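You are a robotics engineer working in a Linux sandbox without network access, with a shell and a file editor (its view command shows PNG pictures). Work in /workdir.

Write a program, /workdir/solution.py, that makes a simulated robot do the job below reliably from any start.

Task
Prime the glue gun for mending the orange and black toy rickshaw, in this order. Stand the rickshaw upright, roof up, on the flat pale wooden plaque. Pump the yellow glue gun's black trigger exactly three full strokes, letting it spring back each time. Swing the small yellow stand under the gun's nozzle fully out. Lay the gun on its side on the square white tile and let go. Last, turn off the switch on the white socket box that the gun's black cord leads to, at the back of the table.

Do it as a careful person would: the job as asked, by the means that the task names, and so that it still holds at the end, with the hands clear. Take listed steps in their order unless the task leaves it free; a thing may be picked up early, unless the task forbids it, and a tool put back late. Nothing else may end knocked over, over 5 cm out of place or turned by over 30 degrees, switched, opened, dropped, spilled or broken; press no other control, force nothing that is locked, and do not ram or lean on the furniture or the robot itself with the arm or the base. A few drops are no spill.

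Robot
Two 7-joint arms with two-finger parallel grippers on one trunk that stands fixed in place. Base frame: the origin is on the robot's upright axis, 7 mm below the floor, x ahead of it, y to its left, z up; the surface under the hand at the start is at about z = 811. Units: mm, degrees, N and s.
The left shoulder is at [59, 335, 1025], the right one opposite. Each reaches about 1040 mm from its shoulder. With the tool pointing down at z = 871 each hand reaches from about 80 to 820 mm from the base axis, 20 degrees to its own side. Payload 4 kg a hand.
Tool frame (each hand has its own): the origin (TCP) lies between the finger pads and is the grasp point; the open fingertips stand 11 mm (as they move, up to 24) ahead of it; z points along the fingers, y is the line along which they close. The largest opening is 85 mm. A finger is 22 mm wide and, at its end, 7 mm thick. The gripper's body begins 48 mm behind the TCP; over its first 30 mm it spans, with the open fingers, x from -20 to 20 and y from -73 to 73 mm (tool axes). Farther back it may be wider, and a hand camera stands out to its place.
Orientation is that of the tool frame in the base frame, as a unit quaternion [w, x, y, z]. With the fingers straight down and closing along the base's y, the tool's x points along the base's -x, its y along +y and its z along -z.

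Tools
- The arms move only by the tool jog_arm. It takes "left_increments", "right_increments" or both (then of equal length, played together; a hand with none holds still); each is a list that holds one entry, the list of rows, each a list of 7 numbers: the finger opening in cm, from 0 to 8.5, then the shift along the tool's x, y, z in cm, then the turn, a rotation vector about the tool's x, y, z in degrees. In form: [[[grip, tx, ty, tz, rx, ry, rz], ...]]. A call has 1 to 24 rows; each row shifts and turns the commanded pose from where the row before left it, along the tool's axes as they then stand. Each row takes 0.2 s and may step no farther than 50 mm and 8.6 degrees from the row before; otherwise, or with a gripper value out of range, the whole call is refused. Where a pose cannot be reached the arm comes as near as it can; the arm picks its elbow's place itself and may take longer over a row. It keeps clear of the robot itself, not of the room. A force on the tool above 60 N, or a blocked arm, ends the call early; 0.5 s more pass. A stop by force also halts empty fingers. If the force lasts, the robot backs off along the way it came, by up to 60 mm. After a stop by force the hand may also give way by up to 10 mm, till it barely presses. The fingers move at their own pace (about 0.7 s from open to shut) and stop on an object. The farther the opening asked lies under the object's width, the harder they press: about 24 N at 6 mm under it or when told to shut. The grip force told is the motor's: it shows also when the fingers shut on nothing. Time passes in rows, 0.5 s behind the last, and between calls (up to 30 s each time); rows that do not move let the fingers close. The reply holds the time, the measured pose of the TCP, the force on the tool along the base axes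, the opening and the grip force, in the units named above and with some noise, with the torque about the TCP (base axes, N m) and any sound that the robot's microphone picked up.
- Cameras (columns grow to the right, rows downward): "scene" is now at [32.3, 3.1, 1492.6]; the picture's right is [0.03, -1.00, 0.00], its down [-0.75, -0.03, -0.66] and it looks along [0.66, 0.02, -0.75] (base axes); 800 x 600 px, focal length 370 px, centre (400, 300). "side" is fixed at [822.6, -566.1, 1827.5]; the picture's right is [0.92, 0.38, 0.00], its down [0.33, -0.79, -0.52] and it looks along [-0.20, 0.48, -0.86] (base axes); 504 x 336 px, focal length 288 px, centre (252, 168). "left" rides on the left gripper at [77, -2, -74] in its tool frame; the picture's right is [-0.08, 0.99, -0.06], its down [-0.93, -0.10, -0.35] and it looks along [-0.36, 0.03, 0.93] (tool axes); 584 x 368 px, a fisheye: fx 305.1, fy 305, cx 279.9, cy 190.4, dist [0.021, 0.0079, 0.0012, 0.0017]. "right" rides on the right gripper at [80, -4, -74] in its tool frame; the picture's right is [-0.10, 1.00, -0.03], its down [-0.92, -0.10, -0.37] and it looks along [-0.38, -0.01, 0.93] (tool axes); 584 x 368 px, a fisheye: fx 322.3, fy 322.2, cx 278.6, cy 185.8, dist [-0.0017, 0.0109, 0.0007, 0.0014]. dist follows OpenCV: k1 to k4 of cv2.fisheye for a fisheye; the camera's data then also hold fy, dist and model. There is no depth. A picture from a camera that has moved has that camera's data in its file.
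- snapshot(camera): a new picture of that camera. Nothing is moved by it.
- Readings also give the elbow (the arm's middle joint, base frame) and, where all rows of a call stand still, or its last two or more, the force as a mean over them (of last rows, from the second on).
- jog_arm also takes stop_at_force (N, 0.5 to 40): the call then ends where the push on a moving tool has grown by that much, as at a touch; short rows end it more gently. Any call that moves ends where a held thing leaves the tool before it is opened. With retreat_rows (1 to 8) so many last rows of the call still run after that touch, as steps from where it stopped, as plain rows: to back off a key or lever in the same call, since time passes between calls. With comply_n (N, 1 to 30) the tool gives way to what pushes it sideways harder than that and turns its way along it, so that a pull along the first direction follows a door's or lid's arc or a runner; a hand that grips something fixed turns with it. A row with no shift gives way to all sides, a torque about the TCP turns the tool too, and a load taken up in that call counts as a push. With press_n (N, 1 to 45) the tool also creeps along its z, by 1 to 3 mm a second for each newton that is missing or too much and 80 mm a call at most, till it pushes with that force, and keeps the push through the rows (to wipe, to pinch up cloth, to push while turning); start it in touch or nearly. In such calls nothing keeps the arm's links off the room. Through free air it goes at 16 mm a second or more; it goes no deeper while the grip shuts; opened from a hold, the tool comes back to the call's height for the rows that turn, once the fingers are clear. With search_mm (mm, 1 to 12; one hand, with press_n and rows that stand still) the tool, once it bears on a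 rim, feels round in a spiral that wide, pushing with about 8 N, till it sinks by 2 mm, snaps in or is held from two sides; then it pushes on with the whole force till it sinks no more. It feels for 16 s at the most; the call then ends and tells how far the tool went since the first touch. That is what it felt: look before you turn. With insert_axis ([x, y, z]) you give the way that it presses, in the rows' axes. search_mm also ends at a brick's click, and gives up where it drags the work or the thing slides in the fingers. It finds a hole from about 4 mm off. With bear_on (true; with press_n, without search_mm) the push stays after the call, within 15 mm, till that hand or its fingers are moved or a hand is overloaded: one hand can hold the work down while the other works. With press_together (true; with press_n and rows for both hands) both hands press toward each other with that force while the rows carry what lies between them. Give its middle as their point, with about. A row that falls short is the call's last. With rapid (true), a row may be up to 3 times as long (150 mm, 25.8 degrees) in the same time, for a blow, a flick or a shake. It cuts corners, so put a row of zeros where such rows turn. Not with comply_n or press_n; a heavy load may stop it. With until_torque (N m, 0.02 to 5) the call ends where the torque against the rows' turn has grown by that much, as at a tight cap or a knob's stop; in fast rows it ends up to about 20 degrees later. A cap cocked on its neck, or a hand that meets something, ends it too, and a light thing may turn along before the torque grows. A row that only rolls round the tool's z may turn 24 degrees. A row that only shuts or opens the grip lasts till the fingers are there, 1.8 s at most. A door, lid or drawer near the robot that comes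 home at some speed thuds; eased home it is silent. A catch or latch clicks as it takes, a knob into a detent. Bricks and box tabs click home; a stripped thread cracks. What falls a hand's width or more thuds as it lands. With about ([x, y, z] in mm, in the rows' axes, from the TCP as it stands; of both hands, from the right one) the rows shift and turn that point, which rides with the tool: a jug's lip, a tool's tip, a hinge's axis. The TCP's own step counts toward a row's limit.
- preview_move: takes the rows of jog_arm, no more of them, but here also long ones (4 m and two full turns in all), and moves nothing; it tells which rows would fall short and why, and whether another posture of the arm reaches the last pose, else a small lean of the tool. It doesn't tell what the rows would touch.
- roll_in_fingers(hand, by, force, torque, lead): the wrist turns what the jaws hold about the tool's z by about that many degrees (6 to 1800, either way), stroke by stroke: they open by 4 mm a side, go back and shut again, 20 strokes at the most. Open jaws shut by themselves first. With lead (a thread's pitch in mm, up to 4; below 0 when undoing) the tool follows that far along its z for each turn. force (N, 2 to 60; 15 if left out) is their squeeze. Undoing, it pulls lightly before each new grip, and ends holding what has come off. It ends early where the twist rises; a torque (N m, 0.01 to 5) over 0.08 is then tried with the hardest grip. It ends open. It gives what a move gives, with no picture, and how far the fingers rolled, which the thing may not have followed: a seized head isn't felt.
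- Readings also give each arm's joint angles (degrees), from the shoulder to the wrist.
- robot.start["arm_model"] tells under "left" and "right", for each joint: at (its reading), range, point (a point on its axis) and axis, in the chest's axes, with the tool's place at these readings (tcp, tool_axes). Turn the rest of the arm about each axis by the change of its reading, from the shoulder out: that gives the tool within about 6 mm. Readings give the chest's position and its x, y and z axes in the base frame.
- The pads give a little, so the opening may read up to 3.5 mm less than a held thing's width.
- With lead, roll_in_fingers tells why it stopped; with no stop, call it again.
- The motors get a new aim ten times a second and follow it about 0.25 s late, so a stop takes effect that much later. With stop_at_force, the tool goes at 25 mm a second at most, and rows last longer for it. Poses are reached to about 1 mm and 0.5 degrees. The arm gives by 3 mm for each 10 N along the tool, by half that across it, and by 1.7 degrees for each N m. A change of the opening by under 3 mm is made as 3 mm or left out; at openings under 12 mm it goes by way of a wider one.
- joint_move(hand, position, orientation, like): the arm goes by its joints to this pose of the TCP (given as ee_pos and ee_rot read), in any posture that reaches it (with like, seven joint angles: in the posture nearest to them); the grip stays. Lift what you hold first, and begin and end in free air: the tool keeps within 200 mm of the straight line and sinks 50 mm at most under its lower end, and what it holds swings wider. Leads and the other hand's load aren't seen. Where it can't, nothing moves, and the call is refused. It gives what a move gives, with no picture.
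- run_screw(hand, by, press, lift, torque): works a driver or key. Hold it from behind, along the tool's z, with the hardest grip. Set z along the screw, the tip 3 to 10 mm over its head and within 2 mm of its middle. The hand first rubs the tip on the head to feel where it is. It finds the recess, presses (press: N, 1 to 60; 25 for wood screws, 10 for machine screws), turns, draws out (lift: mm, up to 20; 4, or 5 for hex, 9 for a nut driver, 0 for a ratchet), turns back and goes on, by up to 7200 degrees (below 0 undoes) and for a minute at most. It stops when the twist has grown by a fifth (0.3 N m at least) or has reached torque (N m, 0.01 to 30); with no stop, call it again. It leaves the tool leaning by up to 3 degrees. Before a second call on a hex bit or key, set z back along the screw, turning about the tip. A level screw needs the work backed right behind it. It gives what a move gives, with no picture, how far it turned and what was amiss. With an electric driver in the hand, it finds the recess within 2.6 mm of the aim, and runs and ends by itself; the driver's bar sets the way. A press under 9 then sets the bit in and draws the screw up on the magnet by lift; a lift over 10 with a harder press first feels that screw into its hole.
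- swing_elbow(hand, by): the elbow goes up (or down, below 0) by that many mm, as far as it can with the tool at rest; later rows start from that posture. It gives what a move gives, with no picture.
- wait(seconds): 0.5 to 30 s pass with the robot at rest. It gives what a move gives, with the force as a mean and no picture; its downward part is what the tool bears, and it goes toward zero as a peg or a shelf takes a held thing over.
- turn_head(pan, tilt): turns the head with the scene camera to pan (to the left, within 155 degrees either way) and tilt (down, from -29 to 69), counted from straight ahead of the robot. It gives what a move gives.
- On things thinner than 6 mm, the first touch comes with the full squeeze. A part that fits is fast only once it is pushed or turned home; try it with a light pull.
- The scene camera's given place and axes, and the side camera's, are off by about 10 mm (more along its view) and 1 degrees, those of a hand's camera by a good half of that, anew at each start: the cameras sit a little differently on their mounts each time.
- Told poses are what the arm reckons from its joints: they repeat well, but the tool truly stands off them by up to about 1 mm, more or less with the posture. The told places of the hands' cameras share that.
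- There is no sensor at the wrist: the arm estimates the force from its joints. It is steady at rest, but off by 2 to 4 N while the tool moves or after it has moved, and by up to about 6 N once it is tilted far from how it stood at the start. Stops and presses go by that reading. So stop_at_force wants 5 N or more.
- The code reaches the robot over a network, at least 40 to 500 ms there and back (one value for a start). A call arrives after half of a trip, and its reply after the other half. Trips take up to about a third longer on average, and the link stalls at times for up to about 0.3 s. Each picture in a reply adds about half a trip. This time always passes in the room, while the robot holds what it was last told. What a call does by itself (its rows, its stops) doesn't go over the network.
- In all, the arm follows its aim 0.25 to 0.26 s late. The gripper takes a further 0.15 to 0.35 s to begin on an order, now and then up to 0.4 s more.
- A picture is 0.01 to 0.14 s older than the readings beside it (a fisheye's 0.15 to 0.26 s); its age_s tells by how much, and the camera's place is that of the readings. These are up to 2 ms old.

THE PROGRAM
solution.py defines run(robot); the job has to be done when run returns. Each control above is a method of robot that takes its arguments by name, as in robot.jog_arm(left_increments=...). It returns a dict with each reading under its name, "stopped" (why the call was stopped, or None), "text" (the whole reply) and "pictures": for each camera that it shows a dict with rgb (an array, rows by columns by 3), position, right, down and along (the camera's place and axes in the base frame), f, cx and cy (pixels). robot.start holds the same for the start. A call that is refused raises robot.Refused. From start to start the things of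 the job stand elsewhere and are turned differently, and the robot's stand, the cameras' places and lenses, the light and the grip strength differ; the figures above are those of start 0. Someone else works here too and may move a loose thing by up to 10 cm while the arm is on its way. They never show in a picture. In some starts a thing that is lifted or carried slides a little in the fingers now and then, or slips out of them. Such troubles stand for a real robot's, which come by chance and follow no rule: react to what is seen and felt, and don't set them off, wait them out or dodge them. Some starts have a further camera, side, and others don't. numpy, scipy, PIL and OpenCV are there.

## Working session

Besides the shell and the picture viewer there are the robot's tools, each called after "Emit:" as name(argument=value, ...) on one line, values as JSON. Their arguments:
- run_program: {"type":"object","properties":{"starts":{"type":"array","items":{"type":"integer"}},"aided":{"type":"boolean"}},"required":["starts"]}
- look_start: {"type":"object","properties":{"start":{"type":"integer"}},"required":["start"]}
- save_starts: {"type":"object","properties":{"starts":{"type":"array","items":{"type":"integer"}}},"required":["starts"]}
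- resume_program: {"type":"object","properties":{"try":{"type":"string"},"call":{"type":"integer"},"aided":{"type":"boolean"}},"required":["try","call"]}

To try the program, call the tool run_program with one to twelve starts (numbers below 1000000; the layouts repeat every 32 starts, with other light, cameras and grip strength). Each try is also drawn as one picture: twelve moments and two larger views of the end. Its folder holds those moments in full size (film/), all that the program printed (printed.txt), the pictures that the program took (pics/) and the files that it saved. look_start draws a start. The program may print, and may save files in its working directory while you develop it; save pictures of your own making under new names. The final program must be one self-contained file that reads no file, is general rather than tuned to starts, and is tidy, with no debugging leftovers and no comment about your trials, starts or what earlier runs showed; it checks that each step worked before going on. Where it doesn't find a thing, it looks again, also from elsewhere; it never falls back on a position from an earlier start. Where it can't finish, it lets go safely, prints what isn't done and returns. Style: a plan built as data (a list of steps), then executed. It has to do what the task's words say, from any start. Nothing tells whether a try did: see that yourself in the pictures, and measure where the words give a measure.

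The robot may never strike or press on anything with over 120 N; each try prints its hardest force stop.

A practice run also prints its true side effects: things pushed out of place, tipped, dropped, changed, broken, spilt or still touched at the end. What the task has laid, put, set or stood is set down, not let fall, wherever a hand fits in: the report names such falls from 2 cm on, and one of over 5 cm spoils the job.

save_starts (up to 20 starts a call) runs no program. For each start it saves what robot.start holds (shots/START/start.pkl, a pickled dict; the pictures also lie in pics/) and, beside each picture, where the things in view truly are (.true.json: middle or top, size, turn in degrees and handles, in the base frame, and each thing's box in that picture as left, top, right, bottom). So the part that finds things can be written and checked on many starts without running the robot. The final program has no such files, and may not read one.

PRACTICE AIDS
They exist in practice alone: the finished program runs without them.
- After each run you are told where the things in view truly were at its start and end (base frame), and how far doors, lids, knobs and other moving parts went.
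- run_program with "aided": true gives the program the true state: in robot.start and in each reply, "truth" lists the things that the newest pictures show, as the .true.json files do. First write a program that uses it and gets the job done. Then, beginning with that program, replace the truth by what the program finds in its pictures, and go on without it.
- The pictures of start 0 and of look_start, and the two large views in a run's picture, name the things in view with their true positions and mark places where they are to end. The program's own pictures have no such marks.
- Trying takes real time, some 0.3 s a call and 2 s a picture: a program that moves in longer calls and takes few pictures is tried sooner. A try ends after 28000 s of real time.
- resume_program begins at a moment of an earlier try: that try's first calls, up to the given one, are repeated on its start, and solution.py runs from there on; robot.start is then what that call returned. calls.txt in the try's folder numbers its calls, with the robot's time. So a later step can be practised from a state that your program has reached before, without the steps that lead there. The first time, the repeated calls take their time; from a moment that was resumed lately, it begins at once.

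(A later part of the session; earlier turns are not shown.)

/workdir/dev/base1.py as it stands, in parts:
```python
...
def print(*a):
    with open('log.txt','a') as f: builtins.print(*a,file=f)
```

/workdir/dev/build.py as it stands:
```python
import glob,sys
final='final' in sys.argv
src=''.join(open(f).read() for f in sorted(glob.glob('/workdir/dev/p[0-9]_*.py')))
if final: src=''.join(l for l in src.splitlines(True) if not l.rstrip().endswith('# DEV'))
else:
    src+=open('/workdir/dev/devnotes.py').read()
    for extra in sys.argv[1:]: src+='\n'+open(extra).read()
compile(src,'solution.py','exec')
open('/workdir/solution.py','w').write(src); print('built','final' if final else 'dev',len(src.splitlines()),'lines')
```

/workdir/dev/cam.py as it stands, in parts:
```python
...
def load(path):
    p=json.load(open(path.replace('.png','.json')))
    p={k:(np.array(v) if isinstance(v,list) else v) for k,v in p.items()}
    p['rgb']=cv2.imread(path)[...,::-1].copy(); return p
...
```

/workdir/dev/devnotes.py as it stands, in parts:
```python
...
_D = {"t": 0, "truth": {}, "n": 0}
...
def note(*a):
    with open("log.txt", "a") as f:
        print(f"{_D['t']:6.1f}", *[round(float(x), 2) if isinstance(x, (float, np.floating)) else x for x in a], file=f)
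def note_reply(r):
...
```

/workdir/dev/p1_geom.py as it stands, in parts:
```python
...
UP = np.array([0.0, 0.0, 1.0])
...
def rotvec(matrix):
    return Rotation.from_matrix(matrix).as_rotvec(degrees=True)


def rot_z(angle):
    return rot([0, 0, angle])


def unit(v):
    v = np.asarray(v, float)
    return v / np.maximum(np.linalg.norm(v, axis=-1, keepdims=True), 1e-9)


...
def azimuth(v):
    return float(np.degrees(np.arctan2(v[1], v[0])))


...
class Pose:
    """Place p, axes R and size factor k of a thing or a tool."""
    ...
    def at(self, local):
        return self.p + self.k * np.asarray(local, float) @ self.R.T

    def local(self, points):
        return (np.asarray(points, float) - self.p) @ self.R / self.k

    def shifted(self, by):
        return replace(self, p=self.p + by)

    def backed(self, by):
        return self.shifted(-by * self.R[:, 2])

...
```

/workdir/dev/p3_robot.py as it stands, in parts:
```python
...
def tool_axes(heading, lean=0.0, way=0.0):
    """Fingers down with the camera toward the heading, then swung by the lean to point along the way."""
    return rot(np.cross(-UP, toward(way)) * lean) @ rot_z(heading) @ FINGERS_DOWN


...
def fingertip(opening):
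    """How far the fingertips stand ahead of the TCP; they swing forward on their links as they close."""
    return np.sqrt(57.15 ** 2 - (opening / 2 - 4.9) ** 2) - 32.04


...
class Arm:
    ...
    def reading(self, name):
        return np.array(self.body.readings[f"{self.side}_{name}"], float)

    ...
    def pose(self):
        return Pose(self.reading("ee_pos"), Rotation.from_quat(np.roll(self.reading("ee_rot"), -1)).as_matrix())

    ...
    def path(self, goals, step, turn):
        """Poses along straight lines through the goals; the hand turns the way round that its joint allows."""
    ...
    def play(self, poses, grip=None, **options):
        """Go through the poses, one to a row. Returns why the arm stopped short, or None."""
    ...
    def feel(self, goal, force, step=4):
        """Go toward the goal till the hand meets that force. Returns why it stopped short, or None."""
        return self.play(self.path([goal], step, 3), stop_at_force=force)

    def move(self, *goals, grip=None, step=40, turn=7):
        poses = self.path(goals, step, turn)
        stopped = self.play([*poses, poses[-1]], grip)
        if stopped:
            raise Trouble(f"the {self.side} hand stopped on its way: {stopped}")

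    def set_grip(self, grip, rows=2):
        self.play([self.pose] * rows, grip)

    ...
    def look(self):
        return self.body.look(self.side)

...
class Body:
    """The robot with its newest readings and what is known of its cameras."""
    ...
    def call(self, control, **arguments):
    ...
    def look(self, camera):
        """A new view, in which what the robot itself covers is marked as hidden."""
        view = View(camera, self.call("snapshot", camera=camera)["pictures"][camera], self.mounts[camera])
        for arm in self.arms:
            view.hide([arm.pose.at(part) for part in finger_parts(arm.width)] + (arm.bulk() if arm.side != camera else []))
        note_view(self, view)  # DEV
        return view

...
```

```bash
cd /workdir; grep -n -e STROKE -e 'TRUE glue gun trig' -e heard -e '=====' runs/009_start2/log.txt | cut -c1-140; sed -n 44,70p runs/009_start2/calls.txt | cut -c1-140; cat dev/base1.py | head -80
```

```text
1:   0.0 ===== find the things on the table
34:  57.8 ===== stand the rickshaw on the plaque
65:  86.0 ===== pump the trigger three full strokes
74:  97.1       TRUE glue gun trigger 10.5
75:  97.1       heard: click
77:  99.2       TRUE glue gun trigger 12.3
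78: 101.3 STROKE 1 63.3 38.6 [ 0.3  0.5 -1. ]
79: 102.6       TRUE glue gun trigger -0.0
84: 106.8       TRUE glue gun trigger 10.7
85: 106.8       heard: click
87: 108.9       TRUE glue gun trigger 12.6
88: 111.0 STROKE 2 63.96 38.5 [-0.3  0.8 -1. ]
89: 112.3       TRUE glue gun trigger -0.0
94: 116.6       TRUE glue gun trigger 10.1
95: 116.6       heard: click
97: 118.7       TRUE glue gun trigger 13.0
98: 122.8 STROKE 3 62.65 39.4 [0.8 0.2 1.8]
99: 124.2       TRUE glue gun trigger -0.0
105: 128.5 ===== swing the stand fully out
127: 157.1       heard: click
134: 159.3 ===== lay the glue gun on the tile
156: 174.6 ===== turn off the switch on the socket box
180: 209.4 ===== turn off the switch on the socket box
203: 239.6 ===== turn off the switch on the socket box
226: 269.4 ===== turn off the switch on the socket box
44 89.8 s jog_arm
45 89.9 s snapshot
46 90.0 s snapshot
47 91.8 s jog_arm
48 91.9 s snapshot
49 95.2 s jog_arm
50 97.1 s jog_arm
51 99.2 s wait
52 101.3 s wait
53 102.6 s jog_arm
54 104.7 s wait
55 104.8 s snapshot
56 106.8 s jog_arm
57 108.9 s wait
58 111.0 s wait
59 112.3 s jog_arm
60 114.4 s wait
61 114.5 s snapshot
62 116.6 s jog_arm
63 118.7 s wait
64 120.8 s wait
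65 122.8 s wait
66 124.2 s jog_arm
67 126.3 s wait
68 126.4 s snapshot
69 128.5 s jog_arm
70 129.9 s jog_arm
import numpy as np, cv2, pickle, time
from scipy.spatial.transform import Rotation as Rot
def quat_R(q): return Rot.from_quat([q[1],q[2],q[3],q[0]]).as_matrix()
def rot(v): return Rot.from_rotvec(v,degrees=True).as_matrix()
def rotvec(R): return Rot.from_matrix(R).as_rotvec(degrees=True)
def Rz(d): return rot([0,0,d])
def unit(v): v=np.array(v,float); return v/np.linalg.norm(v)
def wrap(a): return (a+180)%360-180
def azim(v): return np.degrees(np.arctan2(v[1],v[0]))
def dirv(a): return np.array([np.cos(np.radians(a)),np.sin(np.radians(a)),0])
UP=np.array([0,0,1.]); FLIP=np.diag([1.,-1,-1])
SH={'left':np.array([60,335,1025.]),'right':np.array([60,-335,1025.])}
def lean_vec(a):
    ax=np.cross(-UP,a); s=np.linalg.norm(ax)
    return ax/max(s,1e-9)*np.degrees(np.arctan2(s,-a[2]))
def tool(psi,lean=0,az=0): return rot(np.cross(-UP,dirv(az))*lean)@Rz(psi)@FLIP
def split(R):
    l=lean_vec(R[:,2]); return azim((rot(-l)@R)[:,0]),l
def reach(h,p,R): return np.linalg.norm(p-310*R[:,2]-SH[h])
class B:
    def __init__(s,robot):
        s.r=robot; s.last=robot.start; s.grip={h:min(85,s.last[h+'_width']) for h in('left','right')}; s.n=0; s.truth={}
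        s.tr(robot.start)
    def tr(s,r):
        for t in r.get('truth') or []: s.truth[t['name']]=t
    def pose(s,h): return np.array(s.last[h+'_ee_pos'],float),quat_R(s.last[h+'_ee_rot'])
    def move(s,h,p=None,R=None,grip=None,step=40,ang=8,still=0,tag='',**kw):
        p0,R0=s.pose(h); p=p0 if p is None else np.array(p,float)
        if R is None: R=R0
        if grip is not None: s.grip[h]=grip
        a0,l0=split(R0); a1,l1=split(R)
        q7=s.last[h+'_joint angles'][6]*(-1 if h=='left' else 1)
        m=azim(p0-SH[h])+q7; a0=m+wrap(a0-m)
        m=azim(p-SH[h]); a1=a0+wrap(a1-a0) if abs(wrap(a1-a0))<5 else m+wrap(a1-m)
        n=max(1,int(np.ceil(max(np.linalg.norm(p-p0)/step,(abs(a1-a0)+np.linalg.norm(l1-l0))/ang))))
        rows=[];Rc=R0
        for i in range(1,n+1):
            Rn=rot(l0+(l1-l0)*i/n)@Rz(a0+(a1-a0)*i/n)@FLIP
            rows.append([s.grip[h]/10,*(Rc.T@(p-p0)/n/10),*rotvec(Rc.T@Rn)]); Rc=Rn
        rows+=[[s.grip[h]/10,0,0,0,0,0,0]]*still
        for i in range(0,len(rows),24):
            s.last=s.r.jog_arm(**{h+'_increments':[[[round(float(x),5) for x in r] for r in rows[i:i+24]]]},**kw)
            if s.last['stopped']: print('STOP',s.last['stopped']); break
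        q,Q=s.pose(h); s.tr(s.last)
        if tag is None: return s.last
        ex=[l for l in s.last['text'].split('\n') if not l.startswith(('left_','right_','chest','head','time','left joints','right joints'))]
        print(tag,h,p.round(1),'err',(q-p).round(1),round(np.linalg.norm(rotvec(Q.T@R)),1),'F',s.last[h+'_ft_force'],'w',s.last[h+'_width'],s.last[h+'_grip_force'],'t',s.last['time'],'reach',round(reach(h,p,R)),[round(x) for x in s.last[h+'_joint angles']],ex or '')
        return s.last
    def snap(s,c):
        r=s.r.snapshot(camera=c); s.tr(r); return r['pictures'][c]
    def gun(s):
        T=s.truth; g=T['glue gun']
        ex=unit(-np.array(T['glue gun trigger']['axis'])); ez=np.array(T['glue gun stand']['axis']); ez=unit(ez-ex*(ex@ez))
        return np.array(g['centre']),np.c_[ex,np.cross(ez,ex),ez],g['size'][0]/223

    def rows(s,h,rows,**kw):
        s.last=s.r.jog_arm(**{h+'_increments':[[[round(float(x),5) for x in r] for r in rows]]},**kw); s.tr(s.last); s.grip[h]=rows[-1][0]*10
        return s.last
    def info(s,h,tag):
        T=s.truth; r=s.last
        ex=[l for l in r['text'].split('\n') if not l.startswith(('left_','right_','chest','head','time','left joints','right joints','stops so'))]
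        print(tag,'t',r['time'],'w',r[h+'_width'],r[h+'_grip_force'],'F',r[h+'_ft_force'],'trig',T['glue gun trigger']['now'],'stand',T['glue gun stand']['now'],'gun',T['glue gun']['centre'],T['glue gun']['yaw'],T['glue gun']['tilt'],ex or '')
def tipz(w): return 11+np.sqrt(57.15**2-(w/2-4.9)**2)-43.04
import builtins
def print(*a):
    with open('log.txt','a') as f: builtins.print(*a,file=f)
```

```bash
cd /workdir; python3 - <<'E'
import json,glob
for s in (0,2,1,3):
    f=sorted(glob.glob(f'shots/{s}/pics/*scene.true.json')+glob.glob(f'shots/{s}/*scene*.true.json'))[0]
    T=json.load(open(f))
    T=T if isinstance(T,list) else T.get('things',T)
    for t in T:
        if 'trigger' in t['name'] or t['name']=='glue gun' or t['name']=='socket switch': print(s,{k:v for k,v in t.items() if k!='box'})
E
cat > dev/x_trig.py <<'E'
def true_gun():
    T=_D['truth']; g=T['glue gun']; ex=unit(-np.array(T['glue gun trigger']['axis'])); ez=np.array(T['glue gun stand']['axis']); ez=unit(ez-ex*(ex@ez))
    return Pose(np.array(g['centre']),np.c_[ex,np.cross(ez,ex),ez],g['size'][0]/223)
def run(robot):
    body=Body(robot); note_reply(robot.start); hand=body.left
    for y,back in ((-14,6),(-10,6),(-6,6),(-17,6),(-12,2),(-12,10)):
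        gun=true_gun(); k=gun.k
        opening=min(85,76.5*k+9); pressed=61.5*k
        rest=Pose(gun.at([-40,y,0]),gun.R@tool_axes(-90)).backed(back)
        hand.move(rest,grip=opening)
        shift=rest.R[:,1]*15*k/2; rise=fingertip(pressed)-fingertip(opening)
        hand.play([rest.shifted(a*shift).backed(u*rise) for a,u in ((0.1,0.2),(0.4,0.7),(0.8,1),(1,1))],grip=0)
        out=[]
        for i in range(7):
            body.call('wait',seconds=1.0)
            out.append((_D['truth']['glue gun trigger']['now'],round(hand.width/k,1)))
        g=true_gun()
        note('RES',y,back,out,hand.reading('grip_force'),'hand in gun',g.local(hand.pose.p),rotvec(g.R.T@hand.pose.R@tool_axes(-90).T))
        hand.look()
        hand.play([rest.shifted(a*shift).backed(u*rise) for a,u in ((0.9,1),(0.5,1),(0,0.6),(0,0))],grip=opening)
        body.call('wait',seconds=1.5)
E
python3 dev/build.py dev/x_trig.py
```

```text
0 {'name': 'glue gun trigger', 'centre': [606.0, 36.0, 833.0], 'handles': [[618.0, 40.0, 834.0]], 'moves': 'slides', 'axis': [-0.97, -0.24, -0.12], 'now': -0.0, 'shut_open': [0.0, 15.0]}
0 {'name': 'glue gun', 'centre': [620.0, 55.0, 834.0], 'size': [223.0, 153.0, 33.0], 'yaw': 14.0, 'tilt': 7, 'foot_top_z': [803.0, 866.0]}
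0 {'name': 'socket switch', 'centre': [973.0, -398.0, 864.0], 'moves': 'turns', 'axis': [-0.11, 0.99, 0.0], 'pivot': [972.0, -398.0, 861.0], 'now': 10.0, 'shut_open': [-10.0, 10.0]}
2 {'name': 'glue gun trigger', 'centre': [648.0, 112.0, 746.0], 'handles': [[659.0, 113.0, 747.0]], 'moves': 'slides', 'axis': [-0.99, -0.01, -0.12], 'now': -0.0, 'shut_open': [0.0, 14.0]}
2 {'name': 'glue gun', 'centre': [664.0, 126.0, 747.0], 'size': [204.0, 140.0, 30.0], 'yaw': 1.0, 'tilt': 7, 'foot_top_z': [719.0, 776.0]}
2 {'name': 'socket switch', 'centre': [884.0, -349.0, 775.0], 'moves': 'turns', 'axis': [0.12, 0.99, 0.0], 'pivot': [884.0, -349.0, 771.0], 'now': 10.0, 'shut_open': [-10.0, 10.0]}
1 {'name': 'glue gun trigger', 'centre': [592.0, -7.0, 812.0], 'handles': [[604.0, -5.0, 814.0]], 'moves': 'slides', 'axis': [-0.99, -0.06, -0.12], 'now': -0.0, 'shut_open': [0.0, 15.0]}
1 {'name': 'glue gun', 'centre': [609.0, 9.0, 814.0], 'size': [221.0, 152.0, 33.0], 'yaw': 4.0, 'tilt': 7, 'foot_top_z': [783.0, 845.0]}
1 {'name': 'socket switch', 'centre': [874.0, -495.0, 844.0], 'moves': 'turns', 'axis': [0.07, 1.0, 0.0], 'pivot': [874.0, -495.0, 840.0], 'now': 10.0, 'shut_open': [-10.0, 10.0]}
3 {'name': 'glue gun trigger', 'centre': [598.0, 0.0, 808.0], 'handles': [[611.0, 2.0, 809.0]], 'moves': 'slides', 'axis': [-0.99, -0.06, -0.12], 'now': -0.0, 'shut_open': [0.0, 15.0]}
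3 {'name': 'glue gun', 'centre': [615.0, 16.0, 809.0], 'size': [221.0, 151.0, 33.0], 'yaw': 3.0, 'tilt': 7, 'foot_top_z': [778.0, 840.0]}
3 {'name': 'socket switch', 'centre': [878.0, -488.0, 839.0], 'moves': 'turns', 'axis': [0.07, 1.0, 0.0], 'pivot': [877.0, -488.0, 835.0], 'now': 10.0, 'shut_open': [-10.0, 10.0]}
built dev 1295 lines
```

Emit:
resume_program(try="009_start2", call=49, aided=true)

```text
start 2: the program ran to its end; ended at 201 s after 72 calls; force stops 0; side effects: the hand isn't clear of glue gun; picture: runs/010_start2/film.png
truly, at the start (base frame, mm): toy rickshaw middle [618.0, 374.0, 755.0], turned 60.0 degrees; wooden plaque middle [448.0, 299.0, 732.0], turned -15.0 degrees; glue gun trigger middle [648.0, 112.0, 746.0], slid to -0.0 (shut 0.0, open 14.0); glue gun stand middle [723.0, 101.0, 755.0], turned to 0.0 degrees (shut 0.0, open 80.0); glue gun middle [664.0, 126.0, 747.0], turned 1.0 degrees; ceramic tile middle [388.0, 136.0, 729.0], turned 128.0 degrees; socket switch middle [884.0, -349.0, 775.0], turned to 10.0 degrees (shut -10.0, open 10.0); clay pot middle [595.0, -239.0, 759.0], turned -97.0 degrees; toy truck middle [587.0, -104.0, 750.0], turned -85.0 degrees; front axle middle [590.0, -135.0, 738.0], turned to 0.0 degrees (shut 0.0, open 360.0); glue gun cord middle [575.0, -135.0, 732.0]; rear axle middle [584.0, -70.0, 738.0], turned to 0.0 degrees (shut 0.0, open 360.0); yellow paint jar middle [727.0, 157.0, 744.0], turned -157.0 degrees; red paint jar middle [738.0, 186.0, 744.0], turned -125.0 degrees; toy wheel middle [749.0, 289.0, 729.0], turned -97.0 degrees; blue paint jar middle [759.0, 159.0, 744.0], turned -167.0 degrees
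truly, at the end (base frame, mm): toy rickshaw middle [447.0, 301.0, 767.0], turned -17.0 degrees; wooden plaque middle [448.0, 299.0, 732.0], turned -15.0 degrees; glue gun trigger middle [636.0, 109.0, 744.0], slid to -0.0 (shut 0.0, open 14.0); glue gun stand middle [710.0, 91.0, 750.0], turned to 0.0 degrees (shut 0.0, open 80.0); glue gun middle [654.0, 122.0, 745.0], turned -5.0 degrees; ceramic tile middle [388.0, 136.0, 729.0], turned 128.0 degrees; socket switch middle [884.0, -349.0, 775.0], turned to 10.0 degrees (shut -10.0, open 10.0); yellow paint jar middle [727.0, 157.0, 744.0], turned -157.0 degrees; clay saucer middle [754.0, 77.0, 732.0], turned -94.0 degrees; red paint jar middle [738.0, 186.0, 744.0], turned -125.0 degrees; blue paint jar middle [759.0, 159.0, 744.0], turned -167.0 degrees; orange paint jar middle [771.0, 187.0, 744.0], turned -132.0 degrees; green paint jar middle [789.0, 162.0, 744.0], turned -159.0 degrees; red paint jar cap middle [802.0, 123.0, 732.0], turned -97.0 degrees; rear axle middle [584.0, -70.0, 738.0], turned to 0.0 degrees (shut 0.0, open 360.0); yellow paint jar cap middle [809.0, 188.0, 732.0], turned -97.0 degrees
truly, parts that move: glue gun trigger slides from 0 (shut) to 14 (open) mm: -0 at the start, -0 to 13.5 on the way, -0 at the end; glue gun stand turns from 0 (shut) to 80 (open) degrees: 0 at the start, 0 to 0 on the way, 0 at the end; socket switch turns from -10 (shut) to 10 (open) degrees: 10 at the start, 10 to 10 on the way, 10 at the end; front axle turns from 0 (shut) to 360 (open) degrees: 0 at the start, 0 to 0 on the way, 0 at the end; rear axle turns from 0 (shut) to 360 (open) degrees: 0 at the start, 0 to 0 on the way, 0 at the end
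```

```bash
cd /workdir; grep RES runs/010_start2/log.txt | cut -c1-260; ls runs/010_start2/pics | head -20; cat dev/mont.py
```

```text
 109.4 RES -14 6 [(12.2, 63.9), (12.2, 63.9), (12.2, 63.9), (12.2, 63.9), (12.2, 63.9), (12.2, 63.9), (12.2, 63.9)] 38.2 hand in gun [-47.4 -13.9  11.3] [ 0.2 -0.5  0.1]
 127.1 RES -10 6 [(12.7, 64.3), (12.8, 64.3), (12.8, 64.3), (12.8, 64.3), (12.8, 64.3), (12.8, 64.3), (12.8, 64.3)] 39.1 hand in gun [-48.2 -10.4  11.8] [ 0.1  0.1 -0.1]
 144.9 RES -6 6 [(12.9, 65.3), (13.1, 65.3), (13.1, 65.3), (13.1, 65.3), (13.1, 65.3), (13.1, 65.3), (13.1, 65.3)] 39.6 hand in gun [-49.2  -6.6  14.5] [ 0.  -0.3 -0.1]
 162.4 RES -17 6 [(12.3, 62.6), (12.4, 62.6), (12.4, 62.6), (12.4, 62.6), (12.4, 62.6), (12.4, 62.6), (12.4, 62.6)] 39.0 hand in gun [-46.9 -16.9  12.2] [0.2 0.1 0.3]
 180.1 RES -12 2 [(11.7, 64.6), (11.9, 64.6), (13.2, 63.3), (13.4, 63.0), (13.4, 63.0), (13.5, 63.0), (13.5, 63.0)] 40.1 hand in gun [-48.5 -11.3   9.1] [ 0.1 -0.4  0.2]
 197.8 RES -12 10 [(11.6, 65.3), (13.2, 63.3), (13.2, 63.3), (13.2, 63.3), (13.2, 63.3), (13.2, 63.3), (13.2, 63.3)] 39.9 hand in gun [-47.7 -12.   15. ] [-0.1  0.3  0.3]
076_left.json
076_left.png
091_left.json
091_left.png
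105_left.json
105_left.png
119_left.json
119_left.png
133_left.json
133_left.png
147_left.json
147_left.png
import sys,cv2,numpy as np
def mont(ims,cols,out,scale=1):
    ims=[cv2.imread(i) if isinstance(i,str) else i for i in ims]
    if scale!=1: ims=[cv2.resize(i,None,fx=scale,fy=scale,interpolation=cv2.INTER_CUBIC if scale>1 else cv2.INTER_AREA) for i in ims]
    h=max(i.shape[0] for i in ims); w=max(i.shape[1] for i in ims)
    rows=(len(ims)+cols-1)//cols
    M=np.zeros((rows*h,cols*w,3),np.uint8)
    for k,i in enumerate(ims):
        if i.ndim==2: i=cv2.cvtColor(i,cv2.COLOR_GRAY2BGR)
        r,c=divmod(k,cols); M[r*h:r*h+i.shape[0],c*w:c*w+i.shape[1]]=i
    cv2.imwrite(out,M)
if __name__=='__main__':
    mont(sys.argv[4:],int(sys.argv[2]),sys.argv[1],float(sys.argv[3]))
```

```bash
cd /workdir; cat > dev/x_trig.py <<'E'
def true_gun():
    T=_D['truth']; g=T['glue gun']; ex=unit(-np.array(T['glue gun trigger']['axis'])); ez=np.array(T['glue gun stand']['axis']); ez=unit(ez-ex*(ex@ez))
    return Pose(np.array(g['centre']),np.c_[ex,np.cross(ez,ex),ez],g['size'][0]/223)
def run(robot):
    body=Body(robot); note_reply(robot.start); hand=body.left
    for mode in ('regrip','g40','wig_z','wig_y','wig_rz','near'):
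        gun=true_gun(); k=gun.k; y=-13; back=6
        opening=min(85,76.5*k+9); pressed=61.5*k
        rest=Pose(gun.at([-40,y,0]),gun.R@tool_axes(-90)).backed(back)
        hand.move(rest,grip=opening)
        shift=rest.R[:,1]*15*k/2; rise=fingertip(pressed)-fingertip(opening)
        g0={'g40':40,'near':pressed-8}.get(mode,0)
        hand.play([rest.shifted(a*shift).backed(u*rise) for a,u in ((0.1,0.2),(0.4,0.7),(0.8,1),(1,1))],grip=g0)
        out=[]
        def rec(): out.append((_D['truth']['glue gun trigger']['now'],round(hand.width/k,1),float(hand.reading('grip_force'))))
        rec()
        body.call('wait',seconds=1.0); rec()
        for i in range(4):
            P=hand.pose
            if mode=='regrip': hand.set_grip([30,20,35,15][i],3)
            elif mode=='wig_z': hand.play([P.backed(2),P.backed(2),P,P])
            elif mode=='wig_y': hand.play([P.shifted(P.R[:,1]*1.5),P.shifted(-P.R[:,1]*1.5),P,P])
            elif mode=='wig_rz': hand.play([replace(P,R=P.R@rot_z(a)) for a in (1.5,-1.5,0,0)])
            else: body.call('wait',seconds=1.0)
            rec()
        note('RES',mode,out)
        hand.play([rest.shifted(a*shift).backed(u*rise) for a,u in ((0.9,1),(0.5,1),(0,0.6),(0,0))],grip=opening)
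        body.call('wait',seconds=1.5)
E
python3 dev/build.py dev/x_trig.py
```

```text
built dev 1302 lines
```

Emit:
resume_program(try="009_start2", call=49, aided=true)

```text
start 2: the program ran to its end; ended at 176 s after 54 calls; force stops 0; side effects: glue gun is still touched; picture: runs/011_start2/film.png
truly, at the start (base frame, mm): toy rickshaw middle [618.0, 374.0, 755.0], turned 60.0 degrees; wooden plaque middle [448.0, 299.0, 732.0], turned -15.0 degrees; glue gun trigger middle [648.0, 112.0, 746.0], slid to -0.0 (shut 0.0, open 14.0); glue gun stand middle [723.0, 101.0, 755.0], turned to 0.0 degrees (shut 0.0, open 80.0); glue gun middle [664.0, 126.0, 747.0], turned 1.0 degrees; ceramic tile middle [388.0, 136.0, 729.0], turned 128.0 degrees; socket switch middle [884.0, -349.0, 775.0], turned to 10.0 degrees (shut -10.0, open 10.0); clay pot middle [595.0, -239.0, 759.0], turned -97.0 degrees; toy truck middle [587.0, -104.0, 750.0], turned -85.0 degrees; front axle middle [590.0, -135.0, 738.0], turned to 0.0 degrees (shut 0.0, open 360.0); glue gun cord middle [575.0, -135.0, 732.0]; rear axle middle [584.0, -70.0, 738.0], turned to 0.0 degrees (shut 0.0, open 360.0); yellow paint jar middle [727.0, 157.0, 744.0], turned -157.0 degrees; red paint jar middle [738.0, 186.0, 744.0], turned -125.0 degrees; toy wheel middle [749.0, 289.0, 729.0], turned -97.0 degrees; blue paint jar middle [759.0, 159.0, 744.0], turned -167.0 degrees
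truly, at the end (base frame, mm): toy rickshaw middle [447.0, 301.0, 767.0], turned -17.0 degrees; wooden plaque middle [448.0, 299.0, 732.0], turned -15.0 degrees; glue gun trigger middle [624.0, 114.0, 743.0], slid to -0.0 (shut 0.0, open 14.0); glue gun stand middle [698.0, 94.0, 748.0], turned to 0.0 degrees (shut 0.0, open 80.0); glue gun middle [643.0, 126.0, 744.0], turned -6.0 degrees; ceramic tile middle [388.0, 136.0, 729.0], turned 128.0 degrees; socket switch middle [884.0, -349.0, 775.0], turned to 10.0 degrees (shut -10.0, open 10.0); yellow paint jar middle [727.0, 157.0, 744.0], turned -157.0 degrees; red paint jar middle [738.0, 186.0, 744.0], turned -125.0 degrees; clay saucer middle [753.0, 78.0, 732.0], turned -95.0 degrees; blue paint jar middle [759.0, 159.0, 744.0], turned -167.0 degrees; orange paint jar middle [771.0, 187.0, 744.0], turned -132.0 degrees; green paint jar middle [789.0, 162.0, 744.0], turned -159.0 degrees; rear axle middle [584.0, -70.0, 738.0], turned to 0.0 degrees (shut 0.0, open 360.0); red paint jar cap middle [802.0, 123.0, 732.0], turned -97.0 degrees; yellow paint jar cap middle [809.0, 188.0, 732.0], turned -97.0 degrees
truly, parts that move: glue gun trigger slides from 0 (shut) to 14 (open) mm: -0 at the start, -0 to 13.5 on the way, -0 at the end; glue gun stand turns from 0 (shut) to 80 (open) degrees: 0 at the start, 0 to 0 on the way, 0 at the end; socket switch turns from -10 (shut) to 10 (open) degrees: 10 at the start, 10 to 10 on the way, 10 at the end; front axle turns from 0 (shut) to 360 (open) degrees: 0 at the start, 0 to 0 on the way, 0 at the end; rear axle turns from 0 (shut) to 360 (open) degrees: 0 at the start, 0 to 0 on the way, 0 at the end
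```

```bash
cd /workdir; grep -e RES -e heard runs/011_start2/log.txt | cut -c1-260
```

```text
  98.3       heard: click
 104.6 RES regrip [(10.3, 65.9, 37.1), (12.2, 63.9, 38.1), (12.2, 63.9, 38.5), (12.2, 63.9, 38.5), (12.2, 63.9, 38.2), (12.2, 63.9, 38.2)]
 110.4       heard: click
 118.3 RES g40 [(9.9, 66.6, 48.1), (13.5, 62.6, 48.4), (13.5, 62.6, 48.2), (13.5, 62.6, 47.8), (13.5, 62.6, 47.9), (13.5, 62.6, 48.0)]
 124.6       heard: click
 131.7 RES wig_z [(9.2, 67.2, 42.7), (12.0, 64.3, 39.3), (12.2, 63.9, 38.6), (12.3, 63.9, 38.5), (12.3, 63.9, 38.4), (12.3, 63.9, 38.3)]
 138.1       heard: click
 145.7 RES wig_y [(9.7, 66.6, 41.2), (12.1, 63.9, 38.1), (13.5, 62.6, 41.6), (13.5, 62.6, 41.2), (13.5, 62.6, 41.2), (13.5, 62.6, 41.8)]
 152.0       heard: click
 159.1 RES wig_rz [(8.5, 68.2, 40.7), (11.3, 65.3, 37.7), (12.8, 63.3, 39.8), (12.9, 63.3, 39.6), (12.9, 63.3, 39.6), (13.0, 63.3, 39.1)]
 166.6       heard: click
 172.9 RES near [(8.0, 68.5, 47.9), (12.6, 63.9, 39.2), (12.8, 63.9, 39.0), (12.8, 63.9, 39.4), (12.8, 63.9, 39.3), (12.8, 63.9, 40.2)]
```

```bash
cd /workdir; grep -e SOCKET -e SURVEY -e 'SEEK sock' runs/009_start[02]/log.txt | sed 's/ {.*//; s/  */ /g' | cut -c1-170; sed -n 166,180p runs/009_start2/log.txt | sed 's/  */ /g' | cut -c1-170; sed -n 104,114p runs/009_start2/calls.txt
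```

```text
runs/009_start0/log.txt: 48.0 SURVEY guess 855.68 level 811.25 k 1.0 [619.9 55.3 835.9] yaw 13.8 tilt 7.1 ERR [-0.1 0.3 1.9] -0.2 0.3 k 0.998
runs/009_start0/log.txt: 196.4 SEEK socket box [ 960.6 -389.7 864.6] yaw 6.0 tilt 0.0 ERR [-11.4 8.3 5.6] -0.3
runs/009_start0/log.txt: 203.9 SOCKET 0.76 [ 970. -395.5 866.7] yaw 5.9 tilt 0.0 ERR [-2. 2.5 7.7] -0.4
runs/009_start0/log.txt: 206.0 SOCKET 0.77 [ 970.1 -395.9 866.5] yaw 6.0 tilt 0.0 ERR [-1.9 2.1 7.5] -0.3
runs/009_start0/log.txt: 207.9 SOCKET 0.79 [ 970.6 -396.4 864.5] yaw 6.3 tilt 0.0 ERR [-1.4 1.6 5.5] -0.1
runs/009_start2/log.txt: 47.1 SURVEY guess 701.75 level 725.31 k 0.91 [664.7 125. 748.1] yaw 0.8 tilt 6.8 ERR [ 0.7 -1. 1.1] -0.2 0.3 k 1.000
runs/009_start2/log.txt: 181.3 SEEK socket box [ 885.5 -347.3 769. ] yaw -7.2 tilt 0.0 ERR [1.5 1.7 0. ] -0.3
runs/009_start2/log.txt: 188.4 SOCKET 0.74 [ 884.2 -349.6 772.8] yaw -6.6 tilt 0.0 ERR [ 0.2 -0.6 3.8] 0.3
runs/009_start2/log.txt: 190.3 SOCKET 0.74 [ 883.4 -349.7 772.6] yaw -6.9 tilt 0.0 ERR [-0.6 -0.7 3.6] 0.1
runs/009_start2/log.txt: 191.8 SOCKET 0.76 [ 882.8 -349.5 772.3] yaw -7.0 tilt 0.0 ERR [-1.2 -0.5 3.3] -0.1
runs/009_start2/log.txt: 210.5 SEEK socket box [ 886. -347.4 768.7] yaw -7.1 tilt 0.0 ERR [ 2. 1.6 -0.3] -0.1
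runs/009_start2/log.txt: 217.8 SOCKET 0.78 [ 884.7 -349.8 771.2] yaw -6.9 tilt 0.0 ERR [ 0.7 -0.8 2.2] 0.0
runs/009_start2/log.txt: 219.6 SOCKET 0.76 [ 883.7 -349.7 771.9] yaw -6.8 tilt 0.0 ERR [-0.3 -0.7 2.9] 0.1
runs/009_start2/log.txt: 221.2 SOCKET 0.76 [ 883. -349.6 771.5] yaw -7.0 tilt 0.0 ERR [-1. -0.6 2.5] -0.0
runs/009_start2/log.txt: 240.7 SEEK socket box [ 884.1 -346.6 770.3] yaw -7.1 tilt 0.0 ERR [0.1 2.4 1.3] -0.2
runs/009_start2/log.txt: 248.3 SOCKET 0.76 [ 884.2 -349.8 772.1] yaw -6.9 tilt 0.0 ERR [ 0.2 -0.8 3.1] 0.0
runs/009_start2/log.txt: 250.1 SOCKET 0.76 [ 883.3 -350. 772.9] yaw -6.9 tilt 0.0 ERR [-0.7 -1. 3.9] -0.0
runs/009_start2/log.txt: 251.7 SOCKET 0.75 [ 882.9 -349.6 772. ] yaw -6.9 tilt 0.0 ERR [-1.1 -0.6 3. ] 0.0
runs/009_start2/log.txt: 270.5 SEEK socket box [ 884.7 -346.9 769.9] yaw -7.3 tilt 0.0 ERR [0.7 2.1 0.9] -0.3
runs/009_start2/log.txt: 277.8 SOCKET 0.76 [ 884.4 -350.2 772.7] yaw -6.6 tilt 0.0 ERR [ 0.4 -1.2 3.7] 0.3
runs/009_start2/log.txt: 279.6 SOCKET 0.75 [ 883.6 -349.9 773. ] yaw -6.8 tilt 0.0 ERR [-0.4 -0.9 4. ] 0.2
runs/009_start2/log.txt: 281.2 SOCKET 0.76 [ 883.3 -349.4 771.7] yaw -6.8 tilt 0.0 ERR [-0.7 -0.4 2.7] 0.1
 190.3 SOCKET 0.74 [ 883.4 -349.7 772.6] yaw -6.9 tilt 0.0 ERR [-0.6 -0.7 3.6] 0.1
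 191.8 mv r [ 782. -327. 865.] h 1 l 40 err 0.7 0.3 F [-1.8 0. -0.4] w 85.2 0.0 q [89, 13, -60] 
 191.8 view 41 right
 191.8 SOCKET 0.76 [ 882.8 -349.5 772.3] yaw -7.0 tilt 0.0 ERR [-1.2 -0.5 3.3] -0.1
 193.8 mv r [ 837. -344. 865.] h -7 l 40 err 1.0 0.5 F [ 0.4 -0.6 -0.6] w 0.0 38.6 q [74, 25, -56] 
 194.8 mv r [ 837. -344. 865.] h -7 l 40 err 0.1 0.0 F [ 0.3 -0.4 -0.6] w 0.0 38.5 q [74, 25, -56] 
 196.3 mv r [ 857. -346. 822.] h -7 l 40 err 0.6 0.3 F [-1.1 0.4 -0.2] w 0.0 38.6 q [71, 21, -58] 
 200.5 mv r [ 866. -348. 805.] h -7 l 40 err 3.3 0.3 F [-0.2 1. 2.4] w 0.0 38.0 q [69, 20, -58] 
 203.3 TRUE socket switch 9.3
 203.3 mv r [ 865. -348. 805.] h -7 l 42 err 15.1 1.3 F [ 2.9 0.9 13.7] w 0.0 37.9 q [70, 17, -63] 
 204.9 TRUE socket switch 10.0
 204.9 mv r [ 836. -344. 845.] h -7 l 40 err 15.4 1.3 F [-1.8 0.1 -1.5] w 0.0 38.5 q [76, 21, -61] 
 204.9 TROUBLE the right hand stopped on its way: the arm fell short
 209.4 mv r [ 300. -458. 1130.] h 30 l 10 err 1.6 0.4 F [-1. -0.2 -0.7] w 84.9 0.1 q [102, 88, 23] 
 209.4 ===== turn off the switch on the socket box
104 188.5 s snapshot
105 190.3 s jog_arm
106 190.3 s snapshot
107 191.8 s jog_arm
108 191.9 s snapshot
109 193.8 s jog_arm
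110 194.8 s jog_arm
111 196.3 s jog_arm
112 200.5 s jog_arm
113 203.3 s jog_arm
114 204.9 s jog_arm
```

```bash
cd /workdir; cat > dev/x_sw.py <<'E'
def run(robot):
    body=Body(robot); note_reply(robot.start); arm=body.right
    t=_D['truth']['socket switch']; k=0.915
    socket=Pose(np.array(t['pivot'])+1.5*UP,rot_z(azimuth(t['axis'])-90),k)
    axes=tool_axes(socket.yaw,40,socket.yaw)
    def edge(): return socket.local(arm.pose.at([-11,0,fingertip(0)]))
    def rec(tag): note('RES',tag,'sw',_D['truth']['socket switch']['now'],'edge',edge(),'F',arm.reading('ft_force'),body.readings['stopped'])
    def at(x,z=8.5): return Pose(socket.at([x,0,z])-axes@[-11,0,fingertip(0)],axes)
    arm.move(at(-15).shifted(45*UP).backed(20),grip=0); arm.set_grip(0)
    for x,mode in ((-15.5,'press'),(-15.5,'stage'),(-12.5,'press'),(-18.5,'press'),(-21,'press')):
        push=at(x)
        arm.move(push.shifted(12*UP),step=15)
        arm.feel(push.shifted(-2*UP),6,step=2); rec(f'{x} touch')
        if mode=='press':
            for f in (10,20,30,42):
                arm.play([arm.pose]*6,press_n=f,insert_axis=[float(v) for v in unit(socket.R@[-0.25,0,-1])@arm.pose.R]); rec(f'  press {f}')
                if 'click' in body.readings['text']: break
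        else:
            for i in range(5):
                s=arm.feel(arm.pose.shifted(socket.R@[-2.3,0,-9]),40,step=2); rec('  stage')
                if s or 'click' in body.readings['text']: break
        arm.play(arm.path([push.shifted(40*UP)],20,5)); rec('  up')
        arm.play(arm.path([push.shifted(40*UP)],20,5))
        if _D['truth']['socket switch']['now']<0:
            arm.play(arm.path([at(15).shifted(40*UP),at(15).shifted(10*UP)],15,5))
            arm.feel(at(15).shifted(-2*UP),6,step=2)
            arm.play([arm.pose]*8,press_n=30,insert_axis=[float(v) for v in unit(socket.R@[0.25,0,-1])@arm.pose.R]); rec('  back on')
            arm.play(arm.path([at(15).shifted(40*UP)],20,5)); arm.play(arm.path([push.shifted(40*UP)],20,5))
E
python3 dev/build.py dev/x_sw.py
```

```text
built dev 1302 lines
```

Emit:
resume_program(try="009_start2", call=108, aided=true)

```text
start 2: the program ran to its end; ended at 278 s after 53 calls; force stops 2, the hardest at 60 N; side effects: none; picture: runs/012_start2/film.png
truly, at the start (base frame, mm): toy rickshaw middle [618.0, 374.0, 755.0], turned 60.0 degrees; wooden plaque middle [448.0, 299.0, 732.0], turned -15.0 degrees; glue gun trigger middle [648.0, 112.0, 746.0], slid to -0.0 (shut 0.0, open 14.0); glue gun stand middle [723.0, 101.0, 755.0], turned to 0.0 degrees (shut 0.0, open 80.0); glue gun middle [664.0, 126.0, 747.0], turned 1.0 degrees; ceramic tile middle [388.0, 136.0, 729.0], turned 128.0 degrees; socket switch middle [884.0, -349.0, 775.0], turned to 10.0 degrees (shut -10.0, open 10.0); clay pot middle [595.0, -239.0, 759.0], turned -97.0 degrees; toy truck middle [587.0, -104.0, 750.0], turned -85.0 degrees; front axle middle [590.0, -135.0, 738.0], turned to 0.0 degrees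 (shut 0.0, open 360.0); glue gun cord middle [575.0, -135.0, 732.0]; rear axle middle [584.0, -70.0, 738.0], turned to 0.0 degrees (shut 0.0, open 360.0); yellow paint jar middle [727.0, 157.0, 744.0], turned -157.0 degrees; red paint jar middle [738.0, 186.0, 744.0], turned -125.0 degrees; toy wheel middle [749.0, 289.0, 729.0], turned -97.0 degrees; blue paint jar middle [759.0, 159.0, 744.0], turned -167.0 degrees
truly, at the end (base frame, mm): toy rickshaw middle [447.0, 301.0, 767.0], turned -17.0 degrees; wooden plaque middle [448.0, 299.0, 732.0], turned -15.0 degrees; glue gun trigger middle [398.0, 139.0, 746.0], slid to -0.0 (shut 0.0, open 14.0); glue gun stand middle [388.0, 75.0, 746.0], turned to 80.0 degrees (shut 0.0, open 80.0); glue gun middle [413.0, 124.0, 745.0], turned -84.0 degrees; ceramic tile middle [388.0, 136.0, 729.0], turned 128.0 degrees; socket switch middle [884.0, -349.0, 775.0], turned to 10.0 degrees (shut -10.0, open 10.0); glue gun plug middle [886.0, -274.0, 772.0], turned -97.0 degrees; bead jar middle [950.0, -413.0, 765.0], turned -114.0 degrees; bead bowl middle [855.0, -144.0, 746.0], turned -97.0 degrees; craft stick middle [954.0, -155.0, 727.0], turned -111.0 degrees; craft stick middle [1015.0, -189.0, 727.0], turned -97.0 degrees; spray bottle middle [941.0, -611.0, 914.0], turned -97.0 degrees; spray bottle trigger middle [945.0, -575.0, 1001.0], turned to -0.0 degrees (shut 0.0, open 20.0); snapped craft stick middle [1000.0, -130.0, 727.0], turned -98.0 degrees; clay pot middle [595.0, -239.0, 759.0], turned -97.0 degrees
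truly, parts that move: glue gun trigger slides from 0 (shut) to 14 (open) mm: -0 at the start, -0 to 13.1 on the way, -0 at the end; glue gun stand turns from 0 (shut) to 80 (open) degrees: 0 at the start, 0 to 80 on the way, 80 at the end; socket switch turns from -10 (shut) to 10 (open) degrees: 10 at the start, -10 to 10 on the way, 10 at the end; front axle turns from 0 (shut) to 360 (open) degrees: 0 at the start, 0 to 0 on the way, 0 at the end; rear axle turns from 0 (shut) to 360 (open) degrees: 0 at the start, 0 to 0 on the way, 0 at the end; spray bottle trigger turns from 0 (shut) to 20 (open) degrees: -0 at the start, -0 to -0 on the way, -0 at the end
```

```bash
cd /workdir; grep -e RES -e heard runs/012_start2/log.txt | sed 's/  */ /g'| cut -c1-160; tail -3 runs/012_start2/printed.txt
```

```text
 199.3 RES -15.5 touch sw 9.9 edge [-14.6 -0.1 7.8] F [2.2 0.9 1.8] None
 201.1 RES press 10 sw 9.5 edge [-14.6 -0.1 7.6] F [-1.2 0. 9.4] None
 202.9 RES press 20 sw 8.9 edge [-15. -0. 7.6] F [-1.6 -0.7 20.7] None
 204.7 heard: click
 204.7 RES press 30 sw -10.0 edge [-17.8 -0.1 1.8] F [-6.3 -0.6 30.9] None
 206.6 RES up sw -10.0 edge [-21. 0. 17.4] F [-1.6 -0.2 -1.2] None
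 213.9 heard: click
 213.9 RES back on sw 10.0 edge [20.3 0.3 1.7] F [-19.4 1.2 27.8] None
 220.9 RES -15.5 touch sw 9.9 edge [-15.8 -0.8 8. ] F [0.2 0.8 1.7] None
 222.4 RES stage sw 9.5 edge [-15.8 -0.8 7.9] F [-1.9 -0.3 9.3] None
 223.6 RES up sw 10.0 edge [-17.6 -0.2 41.3] F [0.9 0.3 0.3] None
 228.8 RES -12.5 touch sw 9.9 edge [-12.2 0.6 7.6] F [-1.5 0.7 2.5] None
 230.6 RES press 10 sw 9.6 edge [-12.4 0.7 7.5] F [-1.8 -0.4 10. ] None
 232.4 RES press 20 sw 9.1 edge [-12.3 0.8 7.5] F [-3.6 -0.6 20.3] None
 234.2 heard: click
 234.2 RES press 30 sw -10.0 edge [-15.3 0.5 2.3] F [-9.4 -2.1 30.7] None
 235.3 RES up sw -10.0 edge [-19.4 0.8 13.1] F [-0.8 0.9 -1.9] None
 242.0 heard: click
 242.0 RES back on sw 10.0 edge [27.8 -0.6 -4.4] F [-13.6 2.1 28.1] None
 247.5 RES -18.5 touch sw 9.9 edge [-18.2 0.4 8.5] F [ 1.3 0.3 -0.5] None
 249.3 RES press 10 sw 9.2 edge [-18.3 0.4 8.3] F [-0.5 0. 10.3] None
 250.8 heard: click
 250.8 RES press 20 sw -10.0 edge [-24.7 2.4 -1.3] F [-6.8 1.9 0.4] stopped in row 5 (right hand): the force on the tool passed its limit at 60 N (the readings 
 251.9 RES up sw -10.0 edge [-16.3 -2. 53.7] F [ 0.3 0.5 -3.2] None
 258.6 heard: click
 258.6 RES back on sw 10.0 edge [22.2 0.5 1.3] F [-20.2 2.7 27.1] None
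 264.3 RES -21 touch sw 10.0 edge [-20.8 -0.4 7.3] F [-1.2 0.7 -0.8] None
 266.1 RES press 10 sw 9.3 edge [-20.8 -0.4 6.9] F [-2.1 1.5 10.2] None
 267.6 heard: click
 267.6 RES press 20 sw -10.0 edge [-25. -1.3 -1.6] F [-3. 1. 0.9] stopped in row 5 (right hand): the force on the tool passed its limit at 60 N (the readings ar
 268.8 RES up sw -10.0 edge [-20.8 0.3 51.1] F [-0.5 0.8 -1.8] None
 275.3 heard: click
 275.3 RES back on sw 10.0 edge [27.6 -0.4 -4.5] F [-12.1 -0.5 26.1] None
```

```bash
cd /workdir; for d in 005_start0 005_start1 005_start4 005_start7 005_start12 005_start32 006_start0 006_start1 006_start7; do echo "# $d"; grep -i -e '^st' -e '^sw' runs/$d/log.txt | grep ' stand ' | sed -E 's/ w .* F / F /; s/trig [-0-9.]+ //; s/ gun \[[^]]*\]//' | awk '{printf "%s | ", $0} END {print ""}' | cut -c1-700; done; grep -B3 -A3 'click' runs/009_start2/log.txt | sed -n '/15[0-9]\.[0-9]/p' | sed 's/  */ /g' | cut -c1-150
```

```text
# 005_start0

# 005_start1

# 005_start4

# 005_start7

# 005_start12

# 005_start32

# 006_start0
sw 6 9.4 [-0.5  0.9  0.8] t 79.1 F [2.7, 0.8, 8.9] stand 80.0 -75.0 5  | sw 9 -10.0 [-4.8  0.3 -4.7] t 81.4 F [2.7, 2.7, 11.7] stand 80.0 -75.0 5 ['heard: click'] | 
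# 006_start1
sw 6 9.8 [-0.7 -0.  -0.6] t 74.3 F [3.0, -0.2, 5.1] stand 80.0 -86.0 3  | sw 9 9.4 [-1.  -0.2 -0.8] t 76.4 F [8.2, -1.0, 11.6] stand 80.0 -86.0 3  | sw 12 8.9 [-1.6 -0.  -1. ] t 78.8 F [12.8, -2.4, 18.5] stand 80.0 -86.0 3  | sw 15 -10.0 [-6.3  0.4 -6.7] t 82.0 F [-0.1, 0.7, 2.5] stand 80.0 -86.0 3 ['heard: click', 'stopped in row 10 (right hand): the arm was blocked (hand on something outside); the commanded pose is now the measured one'] | 
# 006_start7
sw 6 9.7 [-0.3 -0.3 -1. ] t 77.1 F [3.3, -0.1, 5.2] stand 80.0 -86.0 1  | sw 9 9.4 [-0.6 -0.4 -1.1] t 79.2 F [5.2, -1.1, 12.1] stand 80.0 -86.0 1  | sw 12 8.9 [-0.8 -0.4 -1.3] t 81.6 F [10.0, -2.2, 18.2] stand 80.0 -86.0 1  | sw 15 -10.0 [-5.8  0.3 -6.2] t 84.8 F [-1.6, -1.2, 3.9] stand 80.0 -86.0 1 ['heard: click', 'stopped in row 10 (right hand): the arm was blocked (hand on something outside); the commanded pose is now the measured one'] | 
 151.8 mv r [544. -6. 784.] h -51 l 18 err 0.8 0.3 F [ 0.6 -0.3 1.5] w 0.0 38.1 q [86, 37, -81] 
 157.1 TRUE glue gun stand 80.0
 157.1 heard: click
 157.1 mv r [561. 42. 784.] h 54 l 18 err 0.9 0.3 F [ 0.6 -1.2 2.3] w 0.0 38.0 q [76, 48, 0] 
 159.3 mv r [567. 4. 887.] h 54 l 19 err 0.7 0.1 F [-0.4 -0.4 1. ] w 0.0 37.6 q [74, 59, 4] 
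 159.3 view 30 rightgrep: runs/005_start0/log.txt: No such file or directory
grep: runs/005_start1/log.txt: No such file or directory
grep: runs/005_start4/log.txt: No such file or directory
grep: runs/005_start7/log.txt: No such file or directory
grep: runs/005_start12/log.txt: No such file or directory
grep: runs/005_start32/log.txt: No such file or directory
```

```bash
cd /workdir; for d in 005_start0 005_start1 005_start4 005_start7 005_start12 005_start32; do echo "# $d"; grep -i 'stand' runs/$d/printed.txt | grep -v 'stand 0.0' | grep -v 'stand -0.0'| sed -E 's/ t [0-9.]+ w .* F / F /; s/trig [-0-9.]+ //; s/ gun \[[^]]*\]//' | awk '{printf "%s | ", $0} END {print ""}' | cut -c1-560; done;  for d in 006_start1 006_start7; do echo "# $d"; grep -i 'stand' runs/$d/log.txt | grep -v 'stand 0.0' | grep -v 'stand -0.0'| sed -E 's/ t [0-9.]+ w .* F / F /; s/trig [-0-9.]+ //; s/ gun \[[^]]*\]//' | awk '{printf "%s | ", $0} END {print ""}' | cut -c1-460; done
```

```text
# 005_start0

# 005_start1

# 005_start4

# 005_start7

# 005_start12

# 005_start32

# 006_start1
a 65 err [ 0. -1.  0.] F [-1.9, -3.3, -0.5] stand 0.4 -86.0 1  | a 80 err [0. 1. 0.] F [0.7, -0.1, 0.2] stand 25.0 -86.0 1  | a 95 err [-0. -0.  0.] F [-0.5, -0.4, 0.7] stand 36.6 -87.0 1  | a 110 err [-0. -0.  0.] F [-0.6, -0.9, 0.4] stand 53.8 -86.0 1  | a 120 err [ 0.  1. -0.] F [-0.1, -0.8, -0.2] stand 66.1 -86.0 1  | a 130 err [ 0. -0.  0.] F [-0.1, 0.9, 0.1] stand 80.0 -86.0 1 ['heard: click'] | a 137 err [ 1. -1. -0.] F [1.0, -3.0, 0.9] stand 80.0 -
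# 006_start7
a 65 err [-1. -1. -0.] F [-2.2, -4.8, 2.1] stand 0.1 -86.0 0  | a 80 err [ 0. -3. -0.] F [-1.9, -8.4, -0.2] stand 1.0 -86.0 1  | a 95 err [1. 4. 1.] F [0.4, -4.2, 1.7] stand 43.6 -86.0 0  | a 110 err [-0.  0.  0.] F [0.7, -1.9, 1.8] stand 52.7 -87.0 0  | a 120 err [ 0. -0.  0.] F [0.9, -2.1, 2.6] stand 62.7 -86.0 0  | a 130 err [-1.  0. -0.] F [2.1, -0.3, 0.6] stand 80.0 -86.0 0 ['heard: click'] | a 137 err [ 0. -0.  0.] F [2.2, -4.6, 0.9] stand 80.0 -87.0
```

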